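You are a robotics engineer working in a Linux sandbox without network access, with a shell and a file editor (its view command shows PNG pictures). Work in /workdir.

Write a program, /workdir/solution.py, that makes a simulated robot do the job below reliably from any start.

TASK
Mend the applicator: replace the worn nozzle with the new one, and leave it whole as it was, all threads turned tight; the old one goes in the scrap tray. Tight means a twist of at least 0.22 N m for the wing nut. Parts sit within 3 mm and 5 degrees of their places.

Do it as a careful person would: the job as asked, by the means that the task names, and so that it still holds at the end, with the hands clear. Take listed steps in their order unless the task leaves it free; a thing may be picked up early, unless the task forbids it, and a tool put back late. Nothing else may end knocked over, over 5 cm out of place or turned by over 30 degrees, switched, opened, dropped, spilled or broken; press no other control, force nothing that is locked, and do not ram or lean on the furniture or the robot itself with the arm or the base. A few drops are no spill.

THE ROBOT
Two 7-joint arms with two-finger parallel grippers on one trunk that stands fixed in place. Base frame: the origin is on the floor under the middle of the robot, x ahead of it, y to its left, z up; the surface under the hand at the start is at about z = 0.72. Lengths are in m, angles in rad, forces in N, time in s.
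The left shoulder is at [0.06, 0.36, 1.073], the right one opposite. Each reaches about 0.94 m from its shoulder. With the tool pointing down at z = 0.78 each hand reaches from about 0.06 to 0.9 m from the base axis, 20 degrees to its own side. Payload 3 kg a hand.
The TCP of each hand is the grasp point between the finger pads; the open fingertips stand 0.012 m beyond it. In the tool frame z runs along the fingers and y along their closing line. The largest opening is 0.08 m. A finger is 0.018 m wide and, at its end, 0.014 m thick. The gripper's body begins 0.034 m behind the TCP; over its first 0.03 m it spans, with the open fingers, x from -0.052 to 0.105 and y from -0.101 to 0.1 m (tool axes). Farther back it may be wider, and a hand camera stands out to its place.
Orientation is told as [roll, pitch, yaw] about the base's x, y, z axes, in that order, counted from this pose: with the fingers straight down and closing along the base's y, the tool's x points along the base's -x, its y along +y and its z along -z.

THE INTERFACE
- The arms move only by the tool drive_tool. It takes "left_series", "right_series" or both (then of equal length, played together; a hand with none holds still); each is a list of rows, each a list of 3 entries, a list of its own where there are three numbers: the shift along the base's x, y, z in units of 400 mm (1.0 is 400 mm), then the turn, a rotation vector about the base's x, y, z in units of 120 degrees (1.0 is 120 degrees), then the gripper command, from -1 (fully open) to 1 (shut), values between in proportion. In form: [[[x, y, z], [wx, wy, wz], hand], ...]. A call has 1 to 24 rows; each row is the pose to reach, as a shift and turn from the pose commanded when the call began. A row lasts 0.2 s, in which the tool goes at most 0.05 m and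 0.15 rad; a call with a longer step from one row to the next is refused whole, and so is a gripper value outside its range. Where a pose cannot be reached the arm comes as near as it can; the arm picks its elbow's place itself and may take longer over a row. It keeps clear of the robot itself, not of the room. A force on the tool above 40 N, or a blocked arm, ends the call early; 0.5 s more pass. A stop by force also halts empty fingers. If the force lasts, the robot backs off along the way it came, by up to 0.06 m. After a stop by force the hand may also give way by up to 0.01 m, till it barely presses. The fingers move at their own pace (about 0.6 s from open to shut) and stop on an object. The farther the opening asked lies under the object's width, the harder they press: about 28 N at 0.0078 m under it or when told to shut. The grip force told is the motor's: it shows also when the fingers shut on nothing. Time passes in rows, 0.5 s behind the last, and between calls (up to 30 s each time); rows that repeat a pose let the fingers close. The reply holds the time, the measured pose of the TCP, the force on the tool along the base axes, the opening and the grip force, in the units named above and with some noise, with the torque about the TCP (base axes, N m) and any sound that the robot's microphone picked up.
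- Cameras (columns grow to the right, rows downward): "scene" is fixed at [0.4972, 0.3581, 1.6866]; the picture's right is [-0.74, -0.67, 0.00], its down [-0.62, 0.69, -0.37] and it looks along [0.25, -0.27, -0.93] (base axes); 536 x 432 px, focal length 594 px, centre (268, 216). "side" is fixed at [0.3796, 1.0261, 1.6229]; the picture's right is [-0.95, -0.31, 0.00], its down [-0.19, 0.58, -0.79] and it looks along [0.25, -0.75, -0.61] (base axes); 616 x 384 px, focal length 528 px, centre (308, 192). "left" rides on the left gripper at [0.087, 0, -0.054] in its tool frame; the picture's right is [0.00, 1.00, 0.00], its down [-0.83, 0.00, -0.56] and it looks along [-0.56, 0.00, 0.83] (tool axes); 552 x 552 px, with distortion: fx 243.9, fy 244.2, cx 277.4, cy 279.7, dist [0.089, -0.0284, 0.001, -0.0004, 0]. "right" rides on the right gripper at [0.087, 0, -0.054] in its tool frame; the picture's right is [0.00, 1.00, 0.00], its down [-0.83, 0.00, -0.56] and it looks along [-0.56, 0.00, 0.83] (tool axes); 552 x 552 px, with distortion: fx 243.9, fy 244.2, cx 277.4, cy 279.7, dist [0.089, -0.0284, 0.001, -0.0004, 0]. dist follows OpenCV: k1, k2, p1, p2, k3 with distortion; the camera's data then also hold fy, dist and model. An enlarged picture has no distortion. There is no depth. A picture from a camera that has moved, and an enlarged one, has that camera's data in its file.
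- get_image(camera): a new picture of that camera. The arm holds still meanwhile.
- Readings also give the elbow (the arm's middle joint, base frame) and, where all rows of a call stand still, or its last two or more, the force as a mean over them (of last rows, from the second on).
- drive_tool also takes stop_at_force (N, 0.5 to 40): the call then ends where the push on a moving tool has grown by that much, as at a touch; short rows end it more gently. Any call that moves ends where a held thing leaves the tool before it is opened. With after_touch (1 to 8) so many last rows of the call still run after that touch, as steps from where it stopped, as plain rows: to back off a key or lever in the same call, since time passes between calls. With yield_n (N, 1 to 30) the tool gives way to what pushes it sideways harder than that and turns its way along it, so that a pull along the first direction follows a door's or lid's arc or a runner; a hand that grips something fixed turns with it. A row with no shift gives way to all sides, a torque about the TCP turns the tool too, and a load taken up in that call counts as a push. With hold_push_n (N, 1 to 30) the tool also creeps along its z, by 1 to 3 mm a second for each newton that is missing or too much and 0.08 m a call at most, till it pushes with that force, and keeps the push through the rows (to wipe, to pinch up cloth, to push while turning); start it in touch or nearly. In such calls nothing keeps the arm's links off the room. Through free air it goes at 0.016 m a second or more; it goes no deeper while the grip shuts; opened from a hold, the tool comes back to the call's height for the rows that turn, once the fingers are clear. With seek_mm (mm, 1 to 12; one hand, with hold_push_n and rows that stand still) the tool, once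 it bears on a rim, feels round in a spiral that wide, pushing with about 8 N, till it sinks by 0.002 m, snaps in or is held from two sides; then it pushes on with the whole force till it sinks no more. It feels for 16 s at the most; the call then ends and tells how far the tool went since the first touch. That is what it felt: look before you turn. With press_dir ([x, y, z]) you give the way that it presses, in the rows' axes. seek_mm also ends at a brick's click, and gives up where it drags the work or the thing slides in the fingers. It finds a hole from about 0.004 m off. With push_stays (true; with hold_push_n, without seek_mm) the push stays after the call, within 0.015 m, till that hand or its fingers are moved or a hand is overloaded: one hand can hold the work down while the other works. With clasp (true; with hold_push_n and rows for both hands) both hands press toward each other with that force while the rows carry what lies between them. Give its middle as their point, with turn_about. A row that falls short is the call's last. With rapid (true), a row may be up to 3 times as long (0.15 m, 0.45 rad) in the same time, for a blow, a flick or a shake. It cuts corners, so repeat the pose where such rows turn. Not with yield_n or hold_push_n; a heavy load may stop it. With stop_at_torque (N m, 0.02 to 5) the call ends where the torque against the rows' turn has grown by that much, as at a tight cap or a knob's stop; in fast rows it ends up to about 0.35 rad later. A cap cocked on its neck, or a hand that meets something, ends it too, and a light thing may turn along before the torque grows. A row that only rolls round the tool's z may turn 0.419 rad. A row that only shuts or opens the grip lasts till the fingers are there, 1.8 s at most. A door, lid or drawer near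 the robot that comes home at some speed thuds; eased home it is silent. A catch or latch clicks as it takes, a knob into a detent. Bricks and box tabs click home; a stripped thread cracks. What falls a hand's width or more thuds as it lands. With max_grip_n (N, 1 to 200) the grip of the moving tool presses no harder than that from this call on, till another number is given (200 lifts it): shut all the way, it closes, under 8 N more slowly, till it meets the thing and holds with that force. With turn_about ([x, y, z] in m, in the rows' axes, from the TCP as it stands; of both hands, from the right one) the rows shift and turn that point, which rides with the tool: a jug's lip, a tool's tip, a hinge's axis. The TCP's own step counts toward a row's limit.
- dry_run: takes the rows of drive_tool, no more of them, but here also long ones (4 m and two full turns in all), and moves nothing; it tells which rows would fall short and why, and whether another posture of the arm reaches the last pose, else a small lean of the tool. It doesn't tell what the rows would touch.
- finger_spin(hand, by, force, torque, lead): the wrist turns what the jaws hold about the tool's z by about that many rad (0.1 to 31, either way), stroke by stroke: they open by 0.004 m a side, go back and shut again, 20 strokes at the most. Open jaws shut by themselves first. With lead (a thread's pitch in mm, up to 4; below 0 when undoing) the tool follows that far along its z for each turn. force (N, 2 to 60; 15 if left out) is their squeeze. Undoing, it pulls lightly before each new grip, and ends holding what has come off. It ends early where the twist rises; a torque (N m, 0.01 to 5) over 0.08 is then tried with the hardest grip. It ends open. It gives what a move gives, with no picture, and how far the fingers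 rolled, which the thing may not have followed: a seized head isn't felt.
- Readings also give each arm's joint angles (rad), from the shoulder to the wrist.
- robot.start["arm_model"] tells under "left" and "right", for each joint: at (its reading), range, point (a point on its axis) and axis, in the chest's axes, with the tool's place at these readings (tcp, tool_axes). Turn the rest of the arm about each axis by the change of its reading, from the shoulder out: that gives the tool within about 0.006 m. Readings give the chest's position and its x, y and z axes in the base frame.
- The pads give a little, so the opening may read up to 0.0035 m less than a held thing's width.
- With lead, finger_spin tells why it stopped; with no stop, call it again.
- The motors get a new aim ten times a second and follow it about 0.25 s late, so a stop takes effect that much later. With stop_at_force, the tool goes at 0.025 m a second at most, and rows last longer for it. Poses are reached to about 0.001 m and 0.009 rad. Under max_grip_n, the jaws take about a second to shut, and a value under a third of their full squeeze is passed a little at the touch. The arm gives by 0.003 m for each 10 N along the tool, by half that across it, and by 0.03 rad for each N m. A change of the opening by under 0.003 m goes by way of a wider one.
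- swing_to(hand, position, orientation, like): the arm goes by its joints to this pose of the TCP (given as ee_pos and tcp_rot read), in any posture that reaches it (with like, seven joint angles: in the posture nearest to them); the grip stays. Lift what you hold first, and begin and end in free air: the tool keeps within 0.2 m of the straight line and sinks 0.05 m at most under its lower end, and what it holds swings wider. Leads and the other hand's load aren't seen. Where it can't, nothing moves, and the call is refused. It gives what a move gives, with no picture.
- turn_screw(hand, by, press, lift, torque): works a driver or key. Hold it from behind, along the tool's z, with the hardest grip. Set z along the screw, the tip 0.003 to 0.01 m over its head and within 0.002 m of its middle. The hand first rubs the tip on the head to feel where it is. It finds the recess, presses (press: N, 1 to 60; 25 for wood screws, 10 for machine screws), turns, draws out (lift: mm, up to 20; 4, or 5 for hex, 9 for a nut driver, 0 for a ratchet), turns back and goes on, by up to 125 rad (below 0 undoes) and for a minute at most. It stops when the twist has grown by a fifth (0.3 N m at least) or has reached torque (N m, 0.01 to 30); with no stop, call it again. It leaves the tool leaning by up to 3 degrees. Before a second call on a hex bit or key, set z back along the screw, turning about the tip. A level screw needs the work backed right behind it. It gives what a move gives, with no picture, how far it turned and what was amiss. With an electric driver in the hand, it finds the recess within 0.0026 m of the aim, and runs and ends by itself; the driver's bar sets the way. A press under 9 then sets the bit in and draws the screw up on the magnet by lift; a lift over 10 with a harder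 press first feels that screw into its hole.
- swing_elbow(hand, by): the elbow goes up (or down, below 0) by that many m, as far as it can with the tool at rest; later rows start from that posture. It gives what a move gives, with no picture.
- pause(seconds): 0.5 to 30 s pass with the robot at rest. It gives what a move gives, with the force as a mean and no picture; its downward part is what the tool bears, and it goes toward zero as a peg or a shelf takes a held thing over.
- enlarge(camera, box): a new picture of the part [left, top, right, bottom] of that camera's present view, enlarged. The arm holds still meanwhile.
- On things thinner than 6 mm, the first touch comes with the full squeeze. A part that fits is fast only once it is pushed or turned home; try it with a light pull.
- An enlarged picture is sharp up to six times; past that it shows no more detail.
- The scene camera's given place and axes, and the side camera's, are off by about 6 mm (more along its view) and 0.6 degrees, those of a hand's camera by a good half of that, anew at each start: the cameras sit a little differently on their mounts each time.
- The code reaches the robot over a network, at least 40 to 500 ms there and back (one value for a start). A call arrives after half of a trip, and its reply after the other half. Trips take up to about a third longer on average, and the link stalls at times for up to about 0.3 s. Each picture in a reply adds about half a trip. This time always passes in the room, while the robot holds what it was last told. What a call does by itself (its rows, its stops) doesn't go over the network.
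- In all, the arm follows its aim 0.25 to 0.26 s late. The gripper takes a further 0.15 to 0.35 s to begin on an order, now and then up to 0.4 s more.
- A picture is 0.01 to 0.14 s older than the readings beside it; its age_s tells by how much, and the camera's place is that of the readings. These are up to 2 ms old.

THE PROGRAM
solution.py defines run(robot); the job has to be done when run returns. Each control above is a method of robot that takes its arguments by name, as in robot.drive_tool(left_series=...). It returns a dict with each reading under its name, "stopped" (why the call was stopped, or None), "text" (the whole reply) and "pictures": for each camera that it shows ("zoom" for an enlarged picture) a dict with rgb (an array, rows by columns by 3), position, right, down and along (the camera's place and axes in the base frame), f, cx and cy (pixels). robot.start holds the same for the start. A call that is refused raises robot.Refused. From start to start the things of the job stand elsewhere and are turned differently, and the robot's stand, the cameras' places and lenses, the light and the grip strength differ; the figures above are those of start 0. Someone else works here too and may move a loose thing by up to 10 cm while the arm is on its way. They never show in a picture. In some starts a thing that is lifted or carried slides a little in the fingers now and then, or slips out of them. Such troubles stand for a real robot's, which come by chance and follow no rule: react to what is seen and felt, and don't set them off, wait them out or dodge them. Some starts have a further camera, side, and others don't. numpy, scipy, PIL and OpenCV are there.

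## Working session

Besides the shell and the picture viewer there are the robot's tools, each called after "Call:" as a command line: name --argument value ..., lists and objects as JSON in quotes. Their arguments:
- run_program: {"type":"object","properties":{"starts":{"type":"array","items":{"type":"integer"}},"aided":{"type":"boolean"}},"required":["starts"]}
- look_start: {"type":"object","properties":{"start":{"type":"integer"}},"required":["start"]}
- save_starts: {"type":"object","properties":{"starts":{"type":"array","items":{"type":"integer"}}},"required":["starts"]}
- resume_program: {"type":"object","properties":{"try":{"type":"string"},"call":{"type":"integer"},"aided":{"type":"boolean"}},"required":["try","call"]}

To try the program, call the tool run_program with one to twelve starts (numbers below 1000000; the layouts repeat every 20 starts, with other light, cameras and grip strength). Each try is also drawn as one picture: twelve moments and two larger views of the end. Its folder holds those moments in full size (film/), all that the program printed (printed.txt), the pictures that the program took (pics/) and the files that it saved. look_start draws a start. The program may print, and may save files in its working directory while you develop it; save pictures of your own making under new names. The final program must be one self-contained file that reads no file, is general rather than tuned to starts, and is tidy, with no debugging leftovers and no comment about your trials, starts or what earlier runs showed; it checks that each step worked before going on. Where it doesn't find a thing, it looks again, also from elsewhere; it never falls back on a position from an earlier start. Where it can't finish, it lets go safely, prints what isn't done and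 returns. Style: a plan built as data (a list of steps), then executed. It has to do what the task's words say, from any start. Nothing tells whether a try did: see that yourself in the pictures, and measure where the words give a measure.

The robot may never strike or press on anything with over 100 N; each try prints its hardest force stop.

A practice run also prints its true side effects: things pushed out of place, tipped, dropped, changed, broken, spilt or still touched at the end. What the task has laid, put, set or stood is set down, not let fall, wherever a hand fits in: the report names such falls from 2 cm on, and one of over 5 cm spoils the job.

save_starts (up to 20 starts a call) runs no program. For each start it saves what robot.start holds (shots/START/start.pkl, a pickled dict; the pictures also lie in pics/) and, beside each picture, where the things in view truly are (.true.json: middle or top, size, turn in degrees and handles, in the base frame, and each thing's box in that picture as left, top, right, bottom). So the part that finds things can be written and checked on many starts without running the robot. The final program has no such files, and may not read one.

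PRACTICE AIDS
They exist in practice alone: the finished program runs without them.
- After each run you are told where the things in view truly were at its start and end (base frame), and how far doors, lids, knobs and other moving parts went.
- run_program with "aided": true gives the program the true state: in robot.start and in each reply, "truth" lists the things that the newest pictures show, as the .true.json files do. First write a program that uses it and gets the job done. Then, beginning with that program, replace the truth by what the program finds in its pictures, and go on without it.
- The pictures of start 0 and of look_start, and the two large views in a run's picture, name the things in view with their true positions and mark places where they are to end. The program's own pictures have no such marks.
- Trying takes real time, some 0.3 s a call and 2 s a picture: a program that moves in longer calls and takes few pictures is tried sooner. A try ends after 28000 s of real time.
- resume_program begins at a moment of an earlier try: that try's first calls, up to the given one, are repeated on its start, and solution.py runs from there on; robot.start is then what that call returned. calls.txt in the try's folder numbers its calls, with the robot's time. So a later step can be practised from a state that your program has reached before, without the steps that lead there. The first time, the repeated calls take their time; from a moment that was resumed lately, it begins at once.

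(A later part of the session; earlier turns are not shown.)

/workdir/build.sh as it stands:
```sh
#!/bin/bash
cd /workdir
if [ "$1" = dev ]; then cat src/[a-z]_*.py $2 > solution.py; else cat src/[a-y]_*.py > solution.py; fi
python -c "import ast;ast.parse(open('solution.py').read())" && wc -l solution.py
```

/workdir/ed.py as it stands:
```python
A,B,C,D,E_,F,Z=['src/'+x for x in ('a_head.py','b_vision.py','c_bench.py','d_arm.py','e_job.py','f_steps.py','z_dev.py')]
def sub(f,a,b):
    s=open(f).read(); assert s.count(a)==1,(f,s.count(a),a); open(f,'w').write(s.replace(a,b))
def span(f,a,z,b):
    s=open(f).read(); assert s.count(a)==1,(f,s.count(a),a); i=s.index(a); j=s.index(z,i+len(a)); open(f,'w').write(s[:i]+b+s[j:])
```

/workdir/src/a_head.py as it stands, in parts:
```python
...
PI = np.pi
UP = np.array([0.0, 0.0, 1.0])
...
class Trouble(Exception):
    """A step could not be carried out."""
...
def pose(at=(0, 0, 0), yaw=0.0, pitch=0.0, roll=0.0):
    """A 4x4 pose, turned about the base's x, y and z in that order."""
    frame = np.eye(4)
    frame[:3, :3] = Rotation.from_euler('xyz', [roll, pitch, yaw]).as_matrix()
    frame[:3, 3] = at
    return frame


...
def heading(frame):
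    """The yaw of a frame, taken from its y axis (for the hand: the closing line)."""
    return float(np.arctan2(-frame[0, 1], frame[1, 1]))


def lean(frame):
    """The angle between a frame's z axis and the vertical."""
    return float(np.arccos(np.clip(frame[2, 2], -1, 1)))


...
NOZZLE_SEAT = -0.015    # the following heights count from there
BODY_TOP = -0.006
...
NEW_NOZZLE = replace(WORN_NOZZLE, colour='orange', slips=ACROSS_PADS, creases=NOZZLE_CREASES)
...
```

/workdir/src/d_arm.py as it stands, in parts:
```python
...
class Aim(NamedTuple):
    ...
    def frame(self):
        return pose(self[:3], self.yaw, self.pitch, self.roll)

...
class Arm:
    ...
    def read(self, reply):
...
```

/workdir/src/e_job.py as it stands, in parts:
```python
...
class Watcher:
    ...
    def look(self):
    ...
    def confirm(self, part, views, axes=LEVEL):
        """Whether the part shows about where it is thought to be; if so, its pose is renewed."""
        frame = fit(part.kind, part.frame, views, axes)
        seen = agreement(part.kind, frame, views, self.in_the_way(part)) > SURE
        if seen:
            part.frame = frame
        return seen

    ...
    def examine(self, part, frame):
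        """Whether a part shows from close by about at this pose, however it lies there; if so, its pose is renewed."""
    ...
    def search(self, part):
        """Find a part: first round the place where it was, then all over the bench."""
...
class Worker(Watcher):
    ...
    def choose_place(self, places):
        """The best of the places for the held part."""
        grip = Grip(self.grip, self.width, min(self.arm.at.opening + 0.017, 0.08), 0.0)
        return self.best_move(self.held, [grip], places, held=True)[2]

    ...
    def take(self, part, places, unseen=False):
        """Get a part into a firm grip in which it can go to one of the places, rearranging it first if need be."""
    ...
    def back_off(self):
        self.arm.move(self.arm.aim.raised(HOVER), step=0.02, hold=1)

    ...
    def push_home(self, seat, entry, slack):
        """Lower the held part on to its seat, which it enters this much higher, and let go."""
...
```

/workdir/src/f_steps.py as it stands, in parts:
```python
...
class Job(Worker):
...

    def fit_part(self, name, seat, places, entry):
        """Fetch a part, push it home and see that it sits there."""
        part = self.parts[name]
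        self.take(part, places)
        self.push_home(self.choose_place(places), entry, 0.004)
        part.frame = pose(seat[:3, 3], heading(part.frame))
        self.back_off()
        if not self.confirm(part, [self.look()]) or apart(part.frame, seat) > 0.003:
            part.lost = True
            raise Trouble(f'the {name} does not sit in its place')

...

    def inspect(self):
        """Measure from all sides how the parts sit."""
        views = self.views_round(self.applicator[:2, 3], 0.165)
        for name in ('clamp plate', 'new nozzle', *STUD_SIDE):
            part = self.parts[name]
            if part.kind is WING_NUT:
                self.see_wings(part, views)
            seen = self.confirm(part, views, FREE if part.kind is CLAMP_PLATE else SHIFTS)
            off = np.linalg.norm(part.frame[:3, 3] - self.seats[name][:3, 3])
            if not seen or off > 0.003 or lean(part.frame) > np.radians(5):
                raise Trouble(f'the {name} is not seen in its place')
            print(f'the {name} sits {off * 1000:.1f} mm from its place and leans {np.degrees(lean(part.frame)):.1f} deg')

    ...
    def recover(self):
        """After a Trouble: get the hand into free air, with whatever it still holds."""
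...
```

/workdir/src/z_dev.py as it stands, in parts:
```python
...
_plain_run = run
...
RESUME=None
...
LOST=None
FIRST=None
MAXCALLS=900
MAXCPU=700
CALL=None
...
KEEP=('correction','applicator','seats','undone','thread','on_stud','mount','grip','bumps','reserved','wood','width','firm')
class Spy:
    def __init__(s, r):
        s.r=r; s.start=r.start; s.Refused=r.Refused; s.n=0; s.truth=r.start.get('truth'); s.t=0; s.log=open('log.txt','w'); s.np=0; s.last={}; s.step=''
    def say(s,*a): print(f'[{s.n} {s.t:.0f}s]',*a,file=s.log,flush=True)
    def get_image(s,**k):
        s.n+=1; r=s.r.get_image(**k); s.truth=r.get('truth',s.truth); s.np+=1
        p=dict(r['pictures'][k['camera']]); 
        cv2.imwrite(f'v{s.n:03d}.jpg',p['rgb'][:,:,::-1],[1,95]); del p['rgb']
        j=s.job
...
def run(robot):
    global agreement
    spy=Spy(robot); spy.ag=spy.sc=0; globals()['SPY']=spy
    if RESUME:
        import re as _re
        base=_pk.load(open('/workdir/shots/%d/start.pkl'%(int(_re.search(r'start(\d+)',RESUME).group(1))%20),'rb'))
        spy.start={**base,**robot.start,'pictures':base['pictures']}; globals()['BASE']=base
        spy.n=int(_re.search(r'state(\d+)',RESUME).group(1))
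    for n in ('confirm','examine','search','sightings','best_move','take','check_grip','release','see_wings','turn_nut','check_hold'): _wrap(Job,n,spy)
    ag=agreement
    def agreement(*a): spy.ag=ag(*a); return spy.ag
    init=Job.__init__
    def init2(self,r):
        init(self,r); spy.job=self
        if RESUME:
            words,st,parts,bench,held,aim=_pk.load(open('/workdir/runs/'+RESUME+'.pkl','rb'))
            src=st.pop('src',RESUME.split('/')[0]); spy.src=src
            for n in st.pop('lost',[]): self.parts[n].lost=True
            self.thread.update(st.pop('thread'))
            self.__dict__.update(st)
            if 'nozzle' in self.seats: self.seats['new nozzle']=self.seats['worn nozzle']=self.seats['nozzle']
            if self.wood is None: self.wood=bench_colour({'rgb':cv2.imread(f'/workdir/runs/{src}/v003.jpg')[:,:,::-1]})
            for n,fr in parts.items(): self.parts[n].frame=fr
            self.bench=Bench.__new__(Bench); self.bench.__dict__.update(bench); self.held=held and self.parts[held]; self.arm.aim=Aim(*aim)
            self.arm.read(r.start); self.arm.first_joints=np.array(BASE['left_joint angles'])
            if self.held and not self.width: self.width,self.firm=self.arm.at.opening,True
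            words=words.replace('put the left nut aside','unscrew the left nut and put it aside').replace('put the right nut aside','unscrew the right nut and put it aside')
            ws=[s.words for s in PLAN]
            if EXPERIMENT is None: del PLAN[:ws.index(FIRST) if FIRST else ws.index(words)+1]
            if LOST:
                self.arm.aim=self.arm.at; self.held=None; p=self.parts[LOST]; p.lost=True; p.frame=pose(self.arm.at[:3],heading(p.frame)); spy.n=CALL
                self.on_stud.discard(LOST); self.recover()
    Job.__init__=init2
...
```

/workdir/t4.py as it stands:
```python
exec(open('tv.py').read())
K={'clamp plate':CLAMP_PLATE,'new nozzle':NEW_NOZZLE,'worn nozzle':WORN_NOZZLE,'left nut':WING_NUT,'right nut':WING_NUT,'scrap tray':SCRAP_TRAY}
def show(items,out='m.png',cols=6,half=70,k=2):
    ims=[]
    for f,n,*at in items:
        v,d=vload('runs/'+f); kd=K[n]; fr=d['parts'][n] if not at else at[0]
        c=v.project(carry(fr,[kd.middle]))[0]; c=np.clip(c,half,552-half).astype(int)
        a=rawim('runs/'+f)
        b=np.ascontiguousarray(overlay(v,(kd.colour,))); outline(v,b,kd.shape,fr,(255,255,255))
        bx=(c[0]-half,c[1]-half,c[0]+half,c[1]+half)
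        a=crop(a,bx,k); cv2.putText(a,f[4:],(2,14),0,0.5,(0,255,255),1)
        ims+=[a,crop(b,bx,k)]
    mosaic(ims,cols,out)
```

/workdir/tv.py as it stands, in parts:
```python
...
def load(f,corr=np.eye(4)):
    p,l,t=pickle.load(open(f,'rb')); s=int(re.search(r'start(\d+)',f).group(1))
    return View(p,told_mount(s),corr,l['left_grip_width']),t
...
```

```bash
cd /workdir && cat > e2.py <<'EOF'
exec(open('ed.py').read())
span(F,'    def fit_part(','    def inspect(','''    def is_seated(self, part):
        off = np.linalg.norm(part.frame[:3, 3] - self.seats[part.name][:3, 3])
        return not part.lost and part is not self.held and off < 0.003 and lean(part.frame) < np.radians(5)

    def fit_part(self, name, spins, entry):
        """Fetch a part, push it home at one of the (spin, extra cost) pairs and see that it sits there."""
        part, seat = self.parts[name], self.seats[name]
        if part.lost or self.is_seated(part) and not self.examine(part, seat):
            self.search(part)
        if self.is_seated(part):
            return
        places = [(seat @ pose(yaw=spin), extra) for spin, extra in spins]
        self.take(part, places)
        self.push_home(self.choose_place(places), entry, 0.004)
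        part.frame = pose(seat[:3, 3], heading(part.frame))
        self.back_off()
        if not (self.confirm(part, [self.look()]) and self.is_seated(part)):
            part.lost = True
            raise Trouble(f'the {name} does not sit in its place')

    def fit_new_nozzle(self):
        self.fit_part('new nozzle', [(spin, 0.0) for spin in NEW_NOZZLE.spins], BODY_TOP - NOZZLE_SEAT)

    def fit_plate(self):
        self.fit_part('clamp plate', [(0.0, 0.0), (PI, 3.0)], NOZZLE_SEAT + 0.061)

''')
sub(Z,'''    if RESUME:
        import re as _re''','''    if CASES:
        c=min(CASES,key=lambda c:abs(c[0]-robot.start['time_s'])); assert abs(c[0]-robot.start['time_s'])<2.5,robot.start['time_s']
        globals().update(zip(('RESUME','LOST','CALL','FIRST','STOP_AFTER'),c[1:]))
    if RESUME:
        import re as _re''')
sub(Z,"FIRST=None\n","FIRST=None\nCASES=()\n")
sub(Z,"                self.on_stud.discard(LOST); self.recover()","""                if LOST in self.thread and not self.thread[LOST]: self.thread[LOST]=self.undone[LOST]=THREAD
                self.on_stud.discard(LOST); self.recover()""")
sub(Z,"FIRST=None\n","FIRST=None\nTHREAD=44.0\n")
EOF
python e2.py; python - <<'EOF'
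import pickle,glob
exec(open('/workdir/tv.py').read())
for f in ['022_start9/state133','022_start17/state087']:
    st=pickle.load(open('/workdir/runs/'+f+'.pkl','rb'))[1]; print(st['thread'],st['undone'])
EOF
for x in "7 70" "18 73" "17 134" "9 328"; do set -- $x; grep "^$2 " runs/022_start$1/calls.txt; done; grep "^\[32[5-9] " runs/022_start9/log.txt | cut -c1-120
cat > exp/r.py <<'EOF'
SKIP=('run the','tighten','try the','inspect')
CASES=[(172,'022_start7/state026','left nut',70,'unscrew the left nut and put it aside','unscrew the left nut and put it aside'),
(169.6,'022_start18/state026','left nut',73,'unscrew the left nut and put it aside','unscrew the left nut and put it aside'),
(362,'022_start17/state087','right nut',134,'unscrew the right nut and put it aside','unscrew the right nut and put it aside'),
(850,'022_start9/state318','clamp plate',327,'fit the clamp plate',None)]
EOF
```

```text
{'left nut': np.float64(40.818550746466926), 'right nut': np.float64(40.66806200085223)} {'left nut': np.float64(40.818550746466926), 'right nut': np.float64(40.66806200085223)}
{'left nut': np.float64(40.82231429161068), 'right nut': 0.0} {'left nut': np.float64(40.82231429161068), 'right nut': 0.0}
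70 172.1 s drive_tool
73 169.6 s drive_tool
134 362.5 s drive_tool
328 852.3 s drive_tool
[325 843s]   drive 7 {'stop_at_force': 12} [0.6001, 0.0703, 0.7639] [-0.004, -0.002, -1.564] F [-0.8, 0.3, -2.3] T -0.02
[325 843s] check_hold  clamp plate at [0.6001 0.0665 0.7568] yaw -89.6 lean 0.3 | err [ 0.1 -3.5  0.8] true yaw -90.0 ti
[325 843s] take  clamp plate at [0.6001 0.0665 0.7568] yaw -89.6 lean 0.3 | err [ 0.1 -3.5  0.8] true yaw -90.0 tilt 180
[325 843s] best_move clamp plate 0.0s cost 1.8 w 0.052 [0.6   0.07  0.764] [-90.0, -0.0, -0.0] -> [0.735 0.203 0.801] [-
[325 843s] INJECT DROP clamp plate 7 18
[326 848s]   drive 22  [0.7346, 0.203, 0.8645] [0.0, 0.0, -1.571] F [-0.1, -0.1, 0.6] T -0.02 w 0.0 ["left joints allow 
[326 848s] check_hold TROUBLE the clamp plate slipped out of the fingers
[327 850s]   drive 1  [0.7346, 0.203, 0.8645] [0.0, 0.0, -1.571] F [-0.4, 0.1, -0.4] T -0.01 w 0.0343 ["left joints allo
[328 852s]   drive 9 {'stop_at_force': 15} [0.7346, 0.2039, 0.9048] [0.0, 0.0, -1.571] F [-0.2, -0.5, 0.0] T -0.01 w 0.0
[328 852s] check_hold     
[328 852s] ===== put the clamp plate aside
[329 856s]   drive 16  [0.7708, 0.2032, 0.9112] [-0.003, 0.002, -3.032] F [-1.2, 0.8, 0.6] T -0.03 w 0.0798 ["left joint
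[329 856s] check_hold     
```

```bash
cd /workdir && sed -i 's/THREAD=44.0/THREAD=40.8/' src/z_dev.py && ./build.sh dev exp/r.py
```

```text
1838 solution.py
```

Call:
resume_program --try "022_start7" --call 70 --aided true

```text
start 7: the program crashed; ended at 969 s after 180 calls; force stops 0; side effects: none; picture: runs/023_start7/film.png
truly, at the start (base frame, m): new nozzle middle [0.609, 0.202, 0.75], turned 147.0 degrees; clamp plate middle [0.735, 0.15, 0.794], turned -90.0 degrees; wing nut middle [0.735, 0.206, 0.813], turned -90.0 degrees; wing nut middle [0.735, 0.094, 0.813], turned -90.0 degrees; worn nozzle middle [0.735, 0.15, 0.803], turned -90.0 degrees; scrap top [0.707, -0.003, 0.724], turned 63.0 degrees; scrap tray middle [0.707, -0.003, 0.735], turned 63.0 degrees; green plug middle [0.621, 0.295, 0.727], turned 1.0 degrees; blue plug middle [0.657, 0.355, 0.727], turned 1.0 degrees; red plug middle [0.693, 0.295, 0.727], turned 1.0 degrees; white plug middle [0.729, 0.355, 0.727], turned 1.0 degrees
truly, at the end (base frame, m): new nozzle middle [0.609, 0.202, 0.75], turned 147.0 degrees; clamp plate middle [0.735, 0.15, 0.794], turned -90.0 degrees; wing nut middle [0.724, 0.194, 0.813], turned -90.0 degrees; wing nut middle [0.735, 0.094, 0.813], turned -90.0 degrees; worn nozzle middle [0.735, 0.15, 0.804], turned -90.0 degrees; scrap top [0.707, -0.003, 0.724], turned 63.0 degrees; red plug middle [0.693, 0.295, 0.727], turned 1.0 degrees; scrap tray middle [0.707, -0.003, 0.735], turned 63.0 degrees; applicator leaflet middle [0.966, 0.016, 0.853], turned -89.0 degrees; green plug middle [0.621, 0.295, 0.727], turned 1.0 degrees; white plug middle [0.729, 0.355, 0.727], turned 1.0 degrees; blue plug middle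 [0.657, 0.355, 0.727], turned 1.0 degrees
he left nut is nowhere to be seen
Traceback (most recent call last):
  File "solution.py", line 1833, in run
    _plain_run(spy)
    ~~~~~~~~~~^^^^^
  File "solution.py", line 1700, in run
    while left and carry_out(job, left[0]):
                   ~~~~~~~~~^^^^^^^^^^^^^^
  File "solution.py", line 1821, in carry_out
    spy.say('=====',step.words); spy.step=step.words; r=co(job,step)
                                                        ~~^^^^^^^^^^
  File "solution.py", line 1690, in carry_out
    step.action(job, *step.args)
    ~~~~~~~~~~~^^^^^^^^^^^^^^^^^
  File "solution.py", line 1460, in remove_nut
    self.unscrew(name)
    ~~~~~~~~~~~~^^^^^^
  File "solution.py", line 1436, in unscrew
    nut = self.find_nut(name)
  File "solution.py", line 1381, in find_nut
    self.search(nut)
    ~~~~~~~~~~~^^^^^
  File "solution.py", line 1771, in g
    try: r=f(self,*a,**k)
           ~^^^^^^^^^^^^^
  File "solution.py", line 1025, in search
    if self.examine(part, frame):
       ~~~~~~~~~~~~^^^^^^^^^^^^^
  File "solution.py", line 1771, in g
    try: r=f(self,*a,**k)
           ~^^^^^^^^^^^^^
  File "solution.py", line 996, in examine
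    views = self.views_round(centre[:2], carry(frame, kind.corners)[:, 2].max() - self.level + 0.05)
  File "solution.py", line 958, in views_round
    self.travel(arm.within_reach(aim.raised(max(0.018 - self.room_under([aim], 0.02)[0], 0))))
    ~~~~~~~~~~~^^^^^^^^^^^^^^^^^^^^^^^^^^^^^^^^^^^^^^^^^^^^^^^^^^^^^^^^^^^^^^^^^^^^^^^^^^^^^^^
  File "solution.py", line 916, in travel
    self.arm.move(*leg, step=0.018 if self.held else 0.045, hold=1)
    ~~~~~~~~~~~~~^^^^^^^^^^^^^^^^^^^^^^^^^^^^^^^^^^^^^^^^^^^^^^^^^^
  File "solution.py", line 762, in move
    self.drive([Aim(*row) for row in rows], guards)
    ~~~~~~~~~~^^^^^^^^^^^^^^^^^^^^^^^^^^^^^^^^^^^^^
  File "solution.py", line 782, in drive
    self.read(self.robot.drive_tool(**{f'{self.side}_series': rows}, **guards))
              ~~~~~~~~~~~~~~~~~~~~~^^^^^^^^^^^^^^^^^^^^^^^^^^^^^^^^^^^^^^^^^^^
  File "solution.py", line 1747, in drive_tool
    if s.n>MAXCALLS or _time.process_time()>MAXCPU: s.say('BUDGET'); raise RuntimeError('budget')
                                                                     ^^^^^^^^^^^^^^^^^^^^^^^^^^^^
RuntimeError: budget
```

Call:
resume_program --try "022_start17" --call 134 --aided true

```text
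start 17: the program crashed; ended at 347 s after 0 calls; force stops 0; side effects: none; picture: runs/024_start17/film.png
truly, at the start (base frame, m): new nozzle middle [0.611, 0.075, 0.75], turned -125.0 degrees; clamp plate middle [0.735, 0.2, 0.794], turned -90.0 degrees; wing nut middle [0.735, 0.256, 0.813], turned -90.0 degrees; wing nut middle [0.735, 0.144, 0.813], turned -90.0 degrees; worn nozzle middle [0.735, 0.2, 0.803], turned -90.0 degrees; scrap top [0.715, -0.156, 0.724], turned -90.0 degrees; green plug middle [0.621, 0.345, 0.727], turned 1.0 degrees; blue plug middle [0.657, 0.405, 0.727], turned 1.0 degrees; red plug middle [0.693, 0.345, 0.727], turned 1.0 degrees; white plug middle [0.729, 0.405, 0.727], turned 1.0 degrees; scrap tray middle [0.715, -0.156, 0.735], turned -90.0 degrees
truly, at the end (base frame, m): new nozzle middle [0.611, 0.075, 0.75], turned -125.0 degrees; clamp plate middle [0.736, 0.2, 0.794], turned -91.0 degrees; wing nut middle [0.619, 0.259, 0.733], turned 35.0 degrees; wing nut middle [0.735, 0.144, 0.813], turned -90.0 degrees; worn nozzle middle [0.735, 0.2, 0.803], turned -90.0 degrees; scrap top [0.715, -0.156, 0.724], turned -90.0 degrees; scrap tray middle [0.715, -0.156, 0.735], turned -90.0 degrees; green plug middle [0.621, 0.345, 0.727], turned 1.0 degrees; red plug middle [0.693, 0.345, 0.727], turned 1.0 degrees
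Traceback (most recent call last):
  File "solution.py", line 1785, in run
    c=min(CASES,key=lambda c:abs(c[0]-robot.start['time_s'])); assert abs(c[0]-robot.start['time_s'])<2.5,robot.start['time_s']
                                                                      ^^^^^^^^^^^^^^^^^^^^^^^^^^^^^^^^^^^
AssertionError: 346.5
```

Call:
resume_program --try "022_start9" --call 327 --aided true

```text
start 9: the program crashed; ended at 846 s after 0 calls; force stops 0; side effects: none; picture: runs/025_start9/film.png
truly, at the start (base frame, m): new nozzle middle [0.595, 0.207, 0.75], turned 135.0 degrees; clamp plate middle [0.735, 0.2, 0.794], turned -90.0 degrees; wing nut middle [0.735, 0.256, 0.813], turned -90.0 degrees; wing nut middle [0.735, 0.144, 0.813], turned -90.0 degrees; worn nozzle middle [0.735, 0.2, 0.803], turned -90.0 degrees; scrap top [0.714, -0.054, 0.724], turned -55.0 degrees; green plug middle [0.621, 0.345, 0.727], turned 1.0 degrees; scrap tray middle [0.714, -0.054, 0.735], turned -55.0 degrees; blue plug middle [0.657, 0.405, 0.727], turned 1.0 degrees; red plug middle [0.693, 0.345, 0.727], turned 1.0 degrees
truly, at the end (base frame, m): 
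Traceback (most recent call last):
  File "solution.py", line 1785, in run
    c=min(CASES,key=lambda c:abs(c[0]-robot.start['time_s'])); assert abs(c[0]-robot.start['time_s'])<2.5,robot.start['time_s']
                                                                      ^^^^^^^^^^^^^^^^^^^^^^^^^^^^^^^^^^^
AssertionError: 846.1
```

```bash
cd /workdir && sed -i "s/; assert abs(c\[0\]-robot.start\['time_s'\])<2.5,robot.start\['time_s'\]//" src/z_dev.py; grep "sightings\|examine\|TROUBLE\|SWING" runs/023_start7/log.txt | cut -c1-170 | head -24; grep "drive" runs/023_start7/log.txt | grep -o "\[\[[^]]*\]" | awk -F'[][, ]+' '{printf "%s/%s ",$2,$4}'
```

```text
[84 188s] sightings left nut 7.7s [(0.53, [0.696, 0.109, 0.742], 180), (0.53, [0.696, 0.109, 0.742], 180), (0.52, [0.697, 0.109, 0.742], 159), (0.52, [0.697, 0.109, 0.742
[84 188s] sightings left nut 7.9s [(0.61, [0.73, 0.152, 0.827], 24), (0.05, [0.727, 0.146, 0.734], 90), (0.04, [0.735, 0.147, 0.734], 141), (0.03, [0.729, 0.148, 0.733], 
[84 188s] sightings left nut 7.6s [(0.57, [0.863, -0.037, 0.749], 180), (0.57, [0.863, -0.037, 0.749], 180), (0.57, [0.863, -0.037, 0.749], 180), (0.57, [0.863, -0.035, 0
[84 188s] sightings left nut 6.9s [(0.47, [0.883, 0.059, 0.733], 180), (0.47, [0.884, 0.046, 0.731], 90), (0.44, [0.877, 0.053, 0.737], 90), (0.41, [0.87, 0.038, 0.733], 
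[84 188s] sightings left nut 8.3s [(0.6, [0.753, 0.245, 0.831], 90), (0.54, [0.735, 0.235, 0.832], 0), (0.54, [0.739, 0.242, 0.83], 14), (0.52, [0.723, 0.23, 0.842], 90),
[92 233s] sightings left nut 8.9s [(0.31, [0.72, 0.15, 0.733], 180), (0.21, [0.73, 0.148, 0.729], 90), (0.2, [0.73, 0.152, 0.729], 90), (0.14, [0.739, 0.149, 0.735], 170)
[92 233s] examine False left nut at [0.6002 0.0697 0.8228] yaw 90.0 lean 0.0 | err [-134.8  -24.3    9.8] true yaw -90.0 tilt 0   
[100 257s] sightings left nut 10.5s [(0.37, [0.732, 0.247, 0.729], 90), (0.2, [0.737, 0.245, 0.732], 90), (0.1, [0.743, 0.243, 0.732], 90), (0.09, [0.745, 0.241, 0.729], 
[100 257s] examine False left nut at [0.6002 0.0697 0.8228] yaw 90.0 lean 0.0 | err [-134.8  -24.3    9.8] true yaw -90.0 tilt 0   
[108 282s] sightings left nut 11.9s [(0.47, [0.881, 0.056, 0.733], 180), (0.46, [0.875, 0.048, 0.739], 90), (0.46, [0.881, 0.056, 0.733], 180), (0.41, [0.87, 0.048, 0.733
[108 282s] sightings left nut 12.8s [(0.53, [0.883, 0.072, 0.729], 90), (0.52, [0.883, 0.072, 0.729], 90), (0.51, [0.88, 0.072, 0.733], 180), (0.51, [0.88, 0.071, 0.733],
[108 282s] sightings left nut 12.8s [(0.47, [0.88, 0.047, 0.733], 0), (0.47, [0.882, 0.05, 0.733], 0), (0.46, [0.882, 0.042, 0.73], 90), (0.46, [0.876, 0.04, 0.732], 90),
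[108 282s] sightings left nut 10.0s [(0.47, [0.914, 0.07, 0.83], 90), (0.47, [0.884, 0.059, 0.729], 90), (0.45, [0.921, 0.077, 0.822], 106), (0.44, [0.931, 0.102, 0.799],
[108 282s] sightings left nut 13.6s [(0.2, [0.727, 0.252, 0.832], 90), (0.2, [0.721, 0.256, 0.825], 60), (0.19, [0.719, 0.253, 0.826], 90), (0.18, [0.729, 0.257, 0.827], 
[116 327s] sightings left nut 10.9s [(0.52, [0.881, 0.07, 0.729], 90), (0.52, [0.881, 0.07, 0.729], 90), (0.5, [0.881, 0.07, 0.733], 90), (0.5, [0.881, 0.07, 0.733], 90),
[116 327s] examine False left nut at [0.6002 0.0697 0.8228] yaw 90.0 lean 0.0 | err [-134.8  -24.3    9.8] true yaw -90.0 tilt 0   
[125 354s] sightings left nut 12.3s [(0.47, [0.881, 0.056, 0.733], 180), (0.46, [0.875, 0.048, 0.739], 90), (0.46, [0.881, 0.056, 0.733], 180), (0.41, [0.87, 0.048, 0.733
[125 354s] sightings left nut 12.5s [(0.5, [0.884, 0.031, 0.733], 180), (0.48, [0.887, 0.029, 0.729], 90), (0.46, [0.883, 0.025, 0.731], 90), (0.44, [0.871, 0.029, 0.733]
[125 354s] sightings left nut 11.5s [(0.5, [0.883, 0.207, 0.729], 90), (0.48, [0.878, 0.212, 0.731], 90), (0.47, [0.88, 0.209, 0.733], 0), (0.47, [0.888, 0.211, 0.73], 90
[125 354s] sightings left nut 13.1s [(0.2, [0.727, 0.252, 0.832], 90), (0.2, [0.721, 0.256, 0.825], 60), (0.19, [0.719, 0.253, 0.826], 90), (0.18, [0.729, 0.257, 0.827], 
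[133 399s] sightings left nut 12.5s [(0.46, [0.882, 0.059, 0.733], 90), (0.44, [0.887, 0.06, 0.738], 90), (0.44, [0.887, 0.054, 0.738], 90), (0.41, [0.945, 0.081, 0.733],
[133 399s] sightings left nut 11.7s [(0.49, [0.908, -0.112, 0.806], 180), (0.49, [0.908, -0.104, 0.806], 180), (0.48, [0.91, -0.111, 0.8], 90), (0.47, [0.91, -0.11, 0.8],
[133 399s] sightings left nut 11.8s [(0.4, [0.935, 0.051, 0.733], 90), (0.4, [0.961, 0.077, 0.739], 90), (0.39, [0.965, 0.078, 0.757], 90), (0.39, [0.95, 0.08, 0.76], 64)
[133 399s] sightings left nut 12.3s [(0.48, [0.884, 0.21, 0.729], 90), (0.44, [0.904, 0.204, 0.783], 131), (0.43, [0.896, 0.197, 0.78], 90), (0.4, [0.931, 0.206, 0.733], 
0.8/-0.3 0.8/-0.3 0.8/-0.3 0.9/-0.3 0.6/-0.1 0.4/0.0 0.2/0.3 0.1/0.2 0.3/-0.1 0.6/-0.3 0.8/-0.6 0.7/-0.6 0.5/-0.4 0.2/-0.1 0.0/0.1 0.1/0.2 0.3/-0.1 0.5/-0.3 0.8/-0.5 0.5/-0.4 0.4/-0.1 0.3/0.0 0.2/0.3 0.2/0.3 0.2/0.4 0.4/0.1 0.6/-0.1 0.9/-0.4 0.7/-0.3 0.6/-0.1 0.4/0.1 0.4/0.3 -0.1/0.2 0.0/-0.0 0.3/-0.2 0.5/-0.4 0.5/-0.2 0.3/-0.0 0.2/0.2 0.1/0.4 0.0/0.4 0.1/0.2 0.2/0.0 0.4/-0.2 0.4/-0.2 0.4/-0.2 0.7/-0.2 0.5/0.0 0.2/0.2 0.1/0.4 0.0/0.4 0.2/0.1 0.4/-0.2 0.7/-0.4 0.6/-0.3 0.5/-0.1 0.4/0.1 0.3/0.3 0.3/0.3 -0.1/0.3 0.1/0.1 0.4/-0.1 0.6/-0.3 0.5/-0.3 0.4/-0.0 0.2/0.2 0.2/0.4 0.1/0.4 -0.0/0.4 0.2/0.2 0.4/-0.1 0.7/-0.4 0.7/-0.4 0.8/-0.3 0.6/-0.1 0.3/0.1 0.2/0.4 0.4/0.4 0.4/0.2 0.6/-0.0 0.7/-0.2 0.6/-0.5 0.3/-0.3 0.1/-0.1 -0.1/0.1 0.2/0.2 0.3/-0.0 0.5/-0.3 0.6/-0.4 0.6/-0.4 0.6/-0.4 1.0/-0.5 0.8/-0.3 0.6/-0.1 0.4/0.1 
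```

```bash
cd /workdir && head -24 runs/023_start7/log.txt | grep -v check_hold | cut -c1-150; cat > /tmp/v.py <<'EOF'
exec(open('t4.py').read())
fr=pose((0.724,0.194,0.80),np.radians(-90))
ns=sorted(int(re.search(r'/v(\d+)',f).group(1)) for f in glob.glob('runs/023_start7/v*.jpg'))
show([(f'023_start7/v{n:03d}','left nut',fr) for n in ns[:8]]+[(f'022_start7/v{n:03d}','left nut',fr) for n in (74,76,78,80)],cols=6,half=50,k=2)
EOF
python /tmp/v.py
```

```text
[74 170s]   drive 1  [0.6002, 0.0697, 0.81] [0.0, -0.002, 0.782] F [-0.1, 0.0, 0.0] T 0.0 w 0.0509 [[0.8, 0.6, -0.3, 2.0, 0.3, 0.6, 1.1]]
[75 172s]   drive 9 {'stop_at_force': 15} [0.5995, 0.07, 0.8491] [0.0, -0.002, 0.782] F [0.3, 0.3, -0.9] T 0.0 w 0.0509 [[0.8, 0.5, -0.3, 2.0, 0.2, 0.
[75 172s] ===== unscrew the left nut and put it aside
[76 173s]   drive 2  [0.6002, 0.0688, 0.9098] [0.0, -0.002, 0.782] F [0.5, -0.2, -0.5] T 0.01 w 0.0509 [[0.8, 0.4, -0.3, 2.0, 0.2, 0.8, 1.2]]
[77 175s]   drive 7  [0.5831, 0.0385, 0.9102] [0.0, -0.002, 1.059] F [0.7, 0.8, 0.6] T -0.01 w 0.0803 [[0.9, 0.4, -0.3, 2.0, 0.2, 0.8, 1.5]]
[78 175s] picture
[79 179s]   drive 16  [0.5668, 0.0835, 0.9105] [0.002, 0.002, -0.389] F [-0.1, 0.2, 0.2] T 0.03 w 0.0803 [[0.6, 0.3, -0.1, 2.1, 0.1, 0.7, 0.1]]
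[80 179s] picture
[81 184s]   drive 16  [0.6096, 0.1052, 0.9101] [-0.002, 0.002, -1.843] F [0.1, -0.5, 0.0] T 0.02 w 0.0803 [[0.4, 0.4, 0.0, 2.0, -0.0, 0.8, -1.4]]
[82 184s] picture
[83 188s]   drive 16  [0.636, 0.0639, 0.9102] [0.004, 0.002, 2.99] F [-0.4, 0.6, 0.8] T 0.03 w 0.0803 [[0.2, 0.5, 0.3, 1.8, -0.2, 0.8, -2.7]]
[84 188s] picture
[84 188s] sightings left nut 7.7s [(0.53, [0.696, 0.109, 0.742], 180), (0.53, [0.696, 0.109, 0.742], 180), (0.52, [0.697, 0.109, 0.742], 159), (0.52, 
[84 188s] sightings left nut 7.9s [(0.61, [0.73, 0.152, 0.827], 24), (0.05, [0.727, 0.146, 0.734], 90), (0.04, [0.735, 0.147, 0.734], 141), (0.03, [0.
[84 188s] sightings left nut 7.6s [(0.57, [0.863, -0.037, 0.749], 180), (0.57, [0.863, -0.037, 0.749], 180), (0.57, [0.863, -0.037, 0.749], 180), (0.5
[84 188s] sightings left nut 6.9s [(0.47, [0.883, 0.059, 0.733], 180), (0.47, [0.884, 0.046, 0.731], 90), (0.44, [0.877, 0.053, 0.737], 90), (0.41, [0
[84 188s] sightings left nut 8.3s [(0.6, [0.753, 0.245, 0.831], 90), (0.54, [0.735, 0.235, 0.832], 0), (0.54, [0.739, 0.242, 0.83], 14), (0.52, [0.723
[85 220s]   drive 9  [0.7611, 0.1535, 0.8927] [0.0, 0.0, -3.102] F [-0.4, 0.1, -0.6] T 0.0 w 0.0803 [[0.1, 0.8, 0.2, 1.4, -0.2, 1.0, -2.7]]Traceback (most recent call last):
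  File "/tmp/v.py", line 4, in <module>
    show([(f'023_start7/v{n:03d}','left nut',fr) for n in ns[:8]]+[(f'022_start7/v{n:03d}','left nut',fr) for n in (74,76,78,80)],cols=6,half=50,k=2)
    ~~~~^^^^^^^^^^^^^^^^^^^^^^^^^^^^^^^^^^^^^^^^^^^^^^^^^^^^^^^^^^^^^^^^^^^^^^^^^^^^^^^^^^^^^^^^^^^^^^^^^^^^^^^^^^^^^^^^^^^^^^^^^^^^^^^^^^^^^^^^^^^^^
  File "<string>", line 6, in show
  File "<string>", line 24, in vload
  File "<string>", line 31, in wood_of
IndexError: list index out of range
```

View /workdir/m.png

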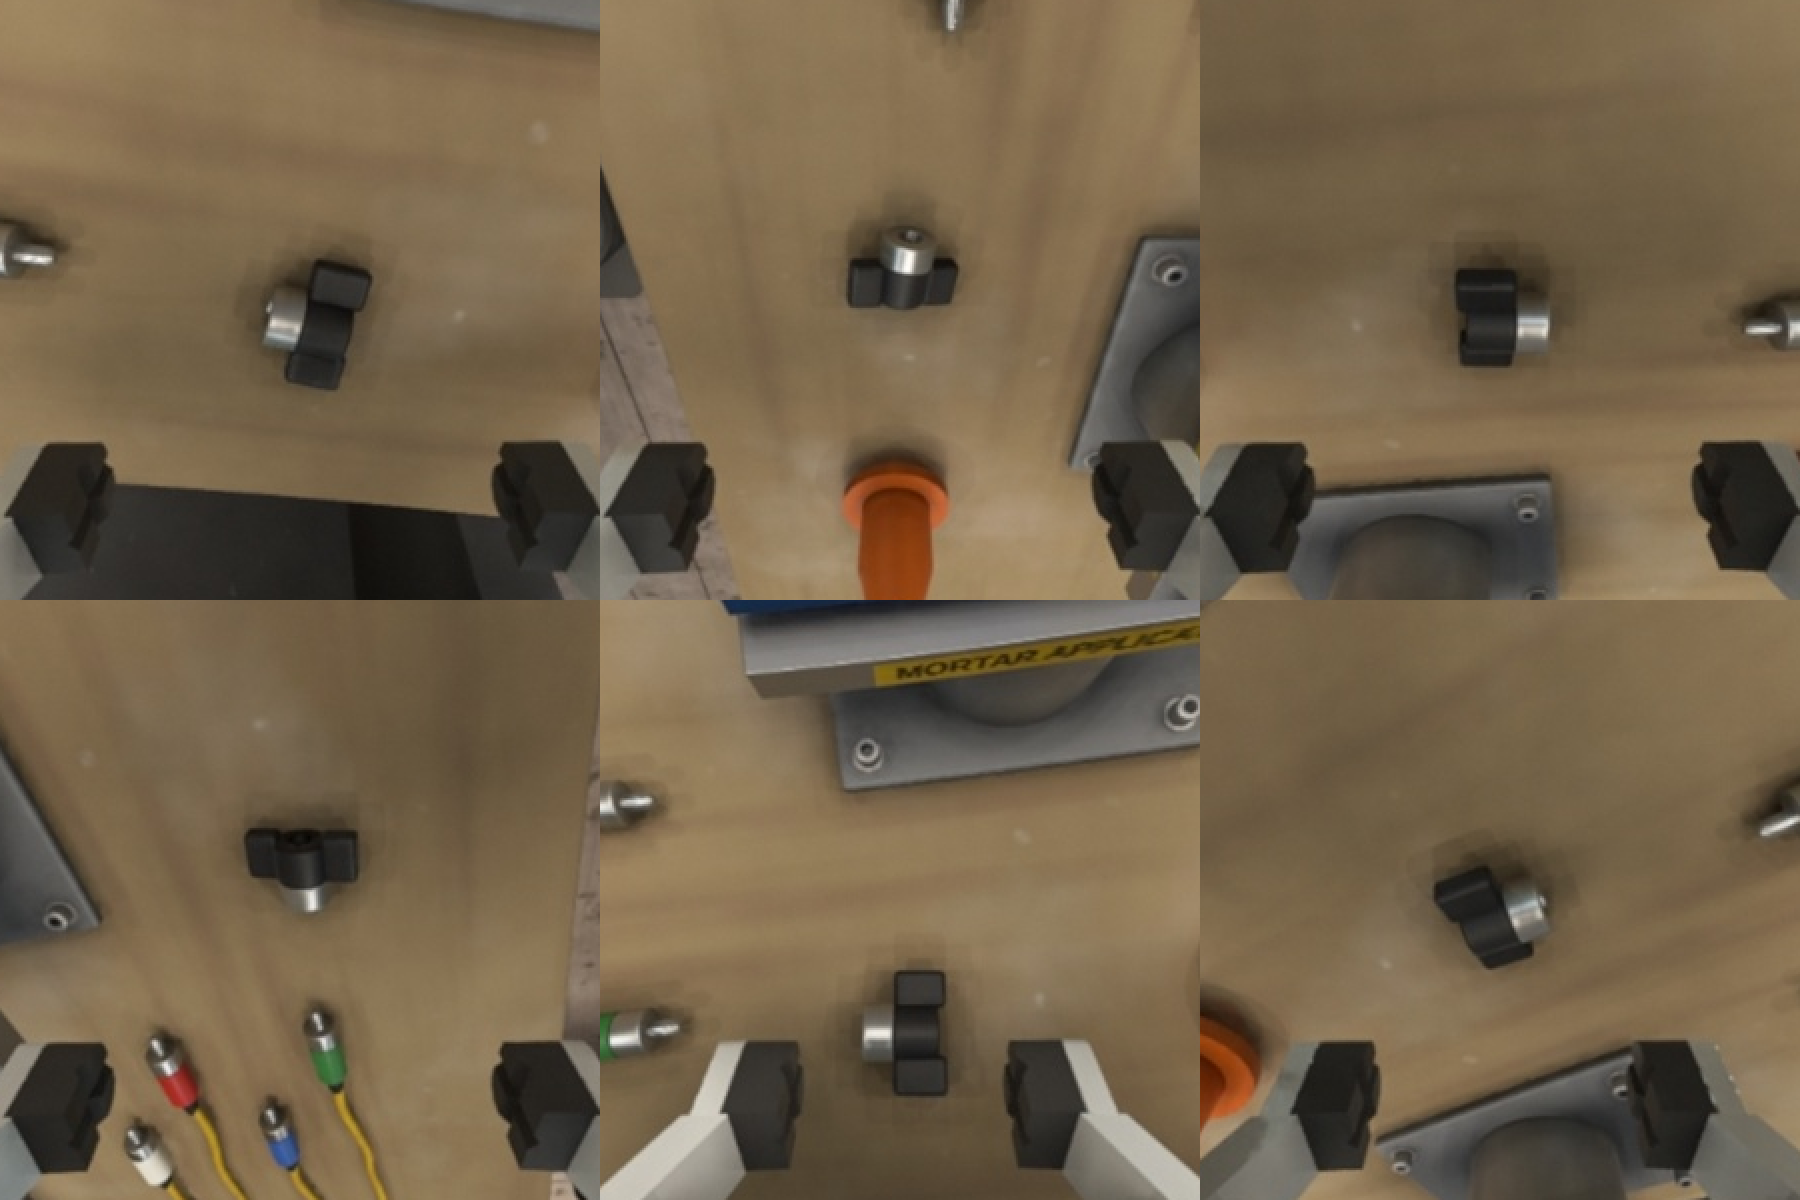

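```bash
cd /workdir && cat > e2.py <<'EOF'
exec(open('ed.py').read())
span(Z,'        c=min(CASES','    if RESUME:','''        import re as _re
        def far(c):
            l=[l for l in open('/workdir/runs/'+c[0].split('/')[0]+'/log.txt') if l.startswith(f'[{c[2]} ') and '  drive' in l][0]
            return np.linalg.norm(np.array(eval(_re.search(r'\\[0\\.[^]]*\\]',l).group(0)))-robot.start['left_ee_pos'])
        globals().update(zip(('RESUME','LOST','CALL','FIRST','STOP_AFTER'),min(CASES,key=far)))
''')
sub(Z,"raise RuntimeError('budget')","raise Budget")
sub(Z,"class Spy:","class Budget(Exception): pass\nclass Spy:")
sub(Z,"    _plain_run(spy)","    try: _plain_run(spy)\n    except Budget: print('BUDGET USED UP')")
EOF
python e2.py; cat > exp/r.py <<'EOF'
SKIP=('run the','tighten','try the','inspect')
MAXCPU=300
CASES=[('022_start7/state026','left nut',70,'unscrew the left nut and put it aside','unscrew the left nut and put it aside'),
('022_start18/state026','left nut',73,'unscrew the left nut and put it aside','unscrew the left nut and put it aside'),
('022_start17/state087','right nut',134,'unscrew the right nut and put it aside','unscrew the right nut and put it aside'),
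('022_start9/state318','clamp plate',327,'fit the clamp plate',None)]
EOF
./build.sh dev exp/r.py
cat > ev.sh <<'EOF'
#!/bin/bash
# ev.sh run [n] : events without drives
grep -v "  drive\|check_hold  \|picture$\|turn_nut False" runs/$1/log.txt | sed 's/np.float64//g' | cut -c1-${W:-190} | tail -n +${3:-1} | head -${2:-40}
EOF
chmod +x ev.sh
```

```text
1844 solution.py
```

Call:
resume_program --try "022_start7" --call 70 --aided true

```text
start 7: the program ran to its end; ended at 755 s after 165 calls; force stops 1, the hardest at 40 N; side effects: none; picture: runs/026_start7/film.png
truly, at the start (base frame, m): new nozzle middle [0.609, 0.202, 0.75], turned 147.0 degrees; clamp plate middle [0.735, 0.15, 0.794], turned -90.0 degrees; wing nut middle [0.735, 0.206, 0.813], turned -90.0 degrees; wing nut middle [0.735, 0.094, 0.813], turned -90.0 degrees; worn nozzle middle [0.735, 0.15, 0.803], turned -90.0 degrees; scrap top [0.707, -0.003, 0.724], turned 63.0 degrees; scrap tray middle [0.707, -0.003, 0.735], turned 63.0 degrees; green plug middle [0.621, 0.295, 0.727], turned 1.0 degrees; blue plug middle [0.657, 0.355, 0.727], turned 1.0 degrees; red plug middle [0.693, 0.295, 0.727], turned 1.0 degrees; white plug middle [0.729, 0.355, 0.727], turned 1.0 degrees
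truly, at the end (base frame, m): new nozzle middle [0.609, 0.202, 0.75], turned 147.0 degrees; clamp plate middle [0.735, 0.15, 0.794], turned -91.0 degrees; wing nut middle [0.726, 0.198, 0.813], turned -73.0 degrees; wing nut middle [0.735, 0.094, 0.813], turned -90.0 degrees; worn nozzle middle [0.735, 0.15, 0.804], turned -90.0 degrees; scrap top [0.707, -0.003, 0.724], turned 63.0 degrees; white plug middle [0.729, 0.355, 0.727], turned 1.0 degrees; red plug middle [0.693, 0.295, 0.727], turned 1.0 degrees; blue plug middle [0.657, 0.355, 0.727], turned 1.0 degrees; green plug middle [0.621, 0.295, 0.727], turned 1.0 degrees; wiring chart middle [1.064, 0.55, 0.853], turned -90.0 degrees; applicator leaflet middle [0.966, 0.016, 0.853], turned -89.0 degrees; scrap tray middle [0.707, -0.003, 0.735], turned 63.0 degrees
unscrew the left nut and put it aside: the left nut is nowhere to be seen
unscrew the left nut and put it aside: a move was stopped (stopped in row 1 (left hand): the force on the tool passed its limit at 40 N (the readings are from after the stop); the commanded pose is now the measured one)
BUDGET USED UP
```

Call:
resume_program --try "022_start9" --call 327 --aided true

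```text
start 9: the program ran to its end; ended at 1688 s after 393 calls; force stops 0; side effects: none; picture: runs/027_start9/film.png
truly, at the start (base frame, m): new nozzle middle [0.595, 0.207, 0.75], turned 135.0 degrees; clamp plate middle [0.735, 0.2, 0.794], turned -90.0 degrees; wing nut middle [0.735, 0.256, 0.813], turned -90.0 degrees; wing nut middle [0.735, 0.144, 0.813], turned -90.0 degrees; worn nozzle middle [0.735, 0.2, 0.803], turned -90.0 degrees; scrap top [0.714, -0.054, 0.724], turned -55.0 degrees; green plug middle [0.621, 0.345, 0.727], turned 1.0 degrees; scrap tray middle [0.714, -0.054, 0.735], turned -55.0 degrees; blue plug middle [0.657, 0.405, 0.727], turned 1.0 degrees; red plug middle [0.693, 0.345, 0.727], turned 1.0 degrees
truly, at the end (base frame, m): new nozzle middle [0.539, 0.202, 0.75], turned 152.0 degrees; clamp plate middle [0.59, 0.079, 0.726], turned -90.0 degrees; wing nut middle [0.6, -0.12, 0.733], turned -67.0 degrees; wing nut middle [0.76, 0.34, 0.733], turned -157.0 degrees; worn nozzle middle [0.714, -0.056, 0.754], turned -72.0 degrees; scrap top [0.714, -0.054, 0.724], turned -55.0 degrees; green plug middle [0.621, 0.345, 0.727], turned 1.0 degrees; blue plug middle [0.657, 0.405, 0.727], turned 1.0 degrees; red plug middle [0.693, 0.345, 0.727], turned 1.0 degrees; white plug middle [0.729, 0.405, 0.727], turned 1.0 degrees
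fit the clamp plate: the clamp plate does not go into its place
fit the clamp plate: the clamp plate does not go into its place
fit the clamp plate: the clamp plate does not go into its place
fit the clamp plate: the clamp plate does not go into its place
fit the clamp plate: the clamp plate does not go into its place
fit the clamp plate: the clamp plate does not go into its place
fit the clamp plate: the clamp plate does not go into its place
NOT DONE: fit the clamp plate; start the left nut on its stud; run the left nut down; start the right nut on its stud; run the right nut down; tighten the right nut; tighten the left nut; try the right nut again; inspect the applicator; look into the scrap tray
```

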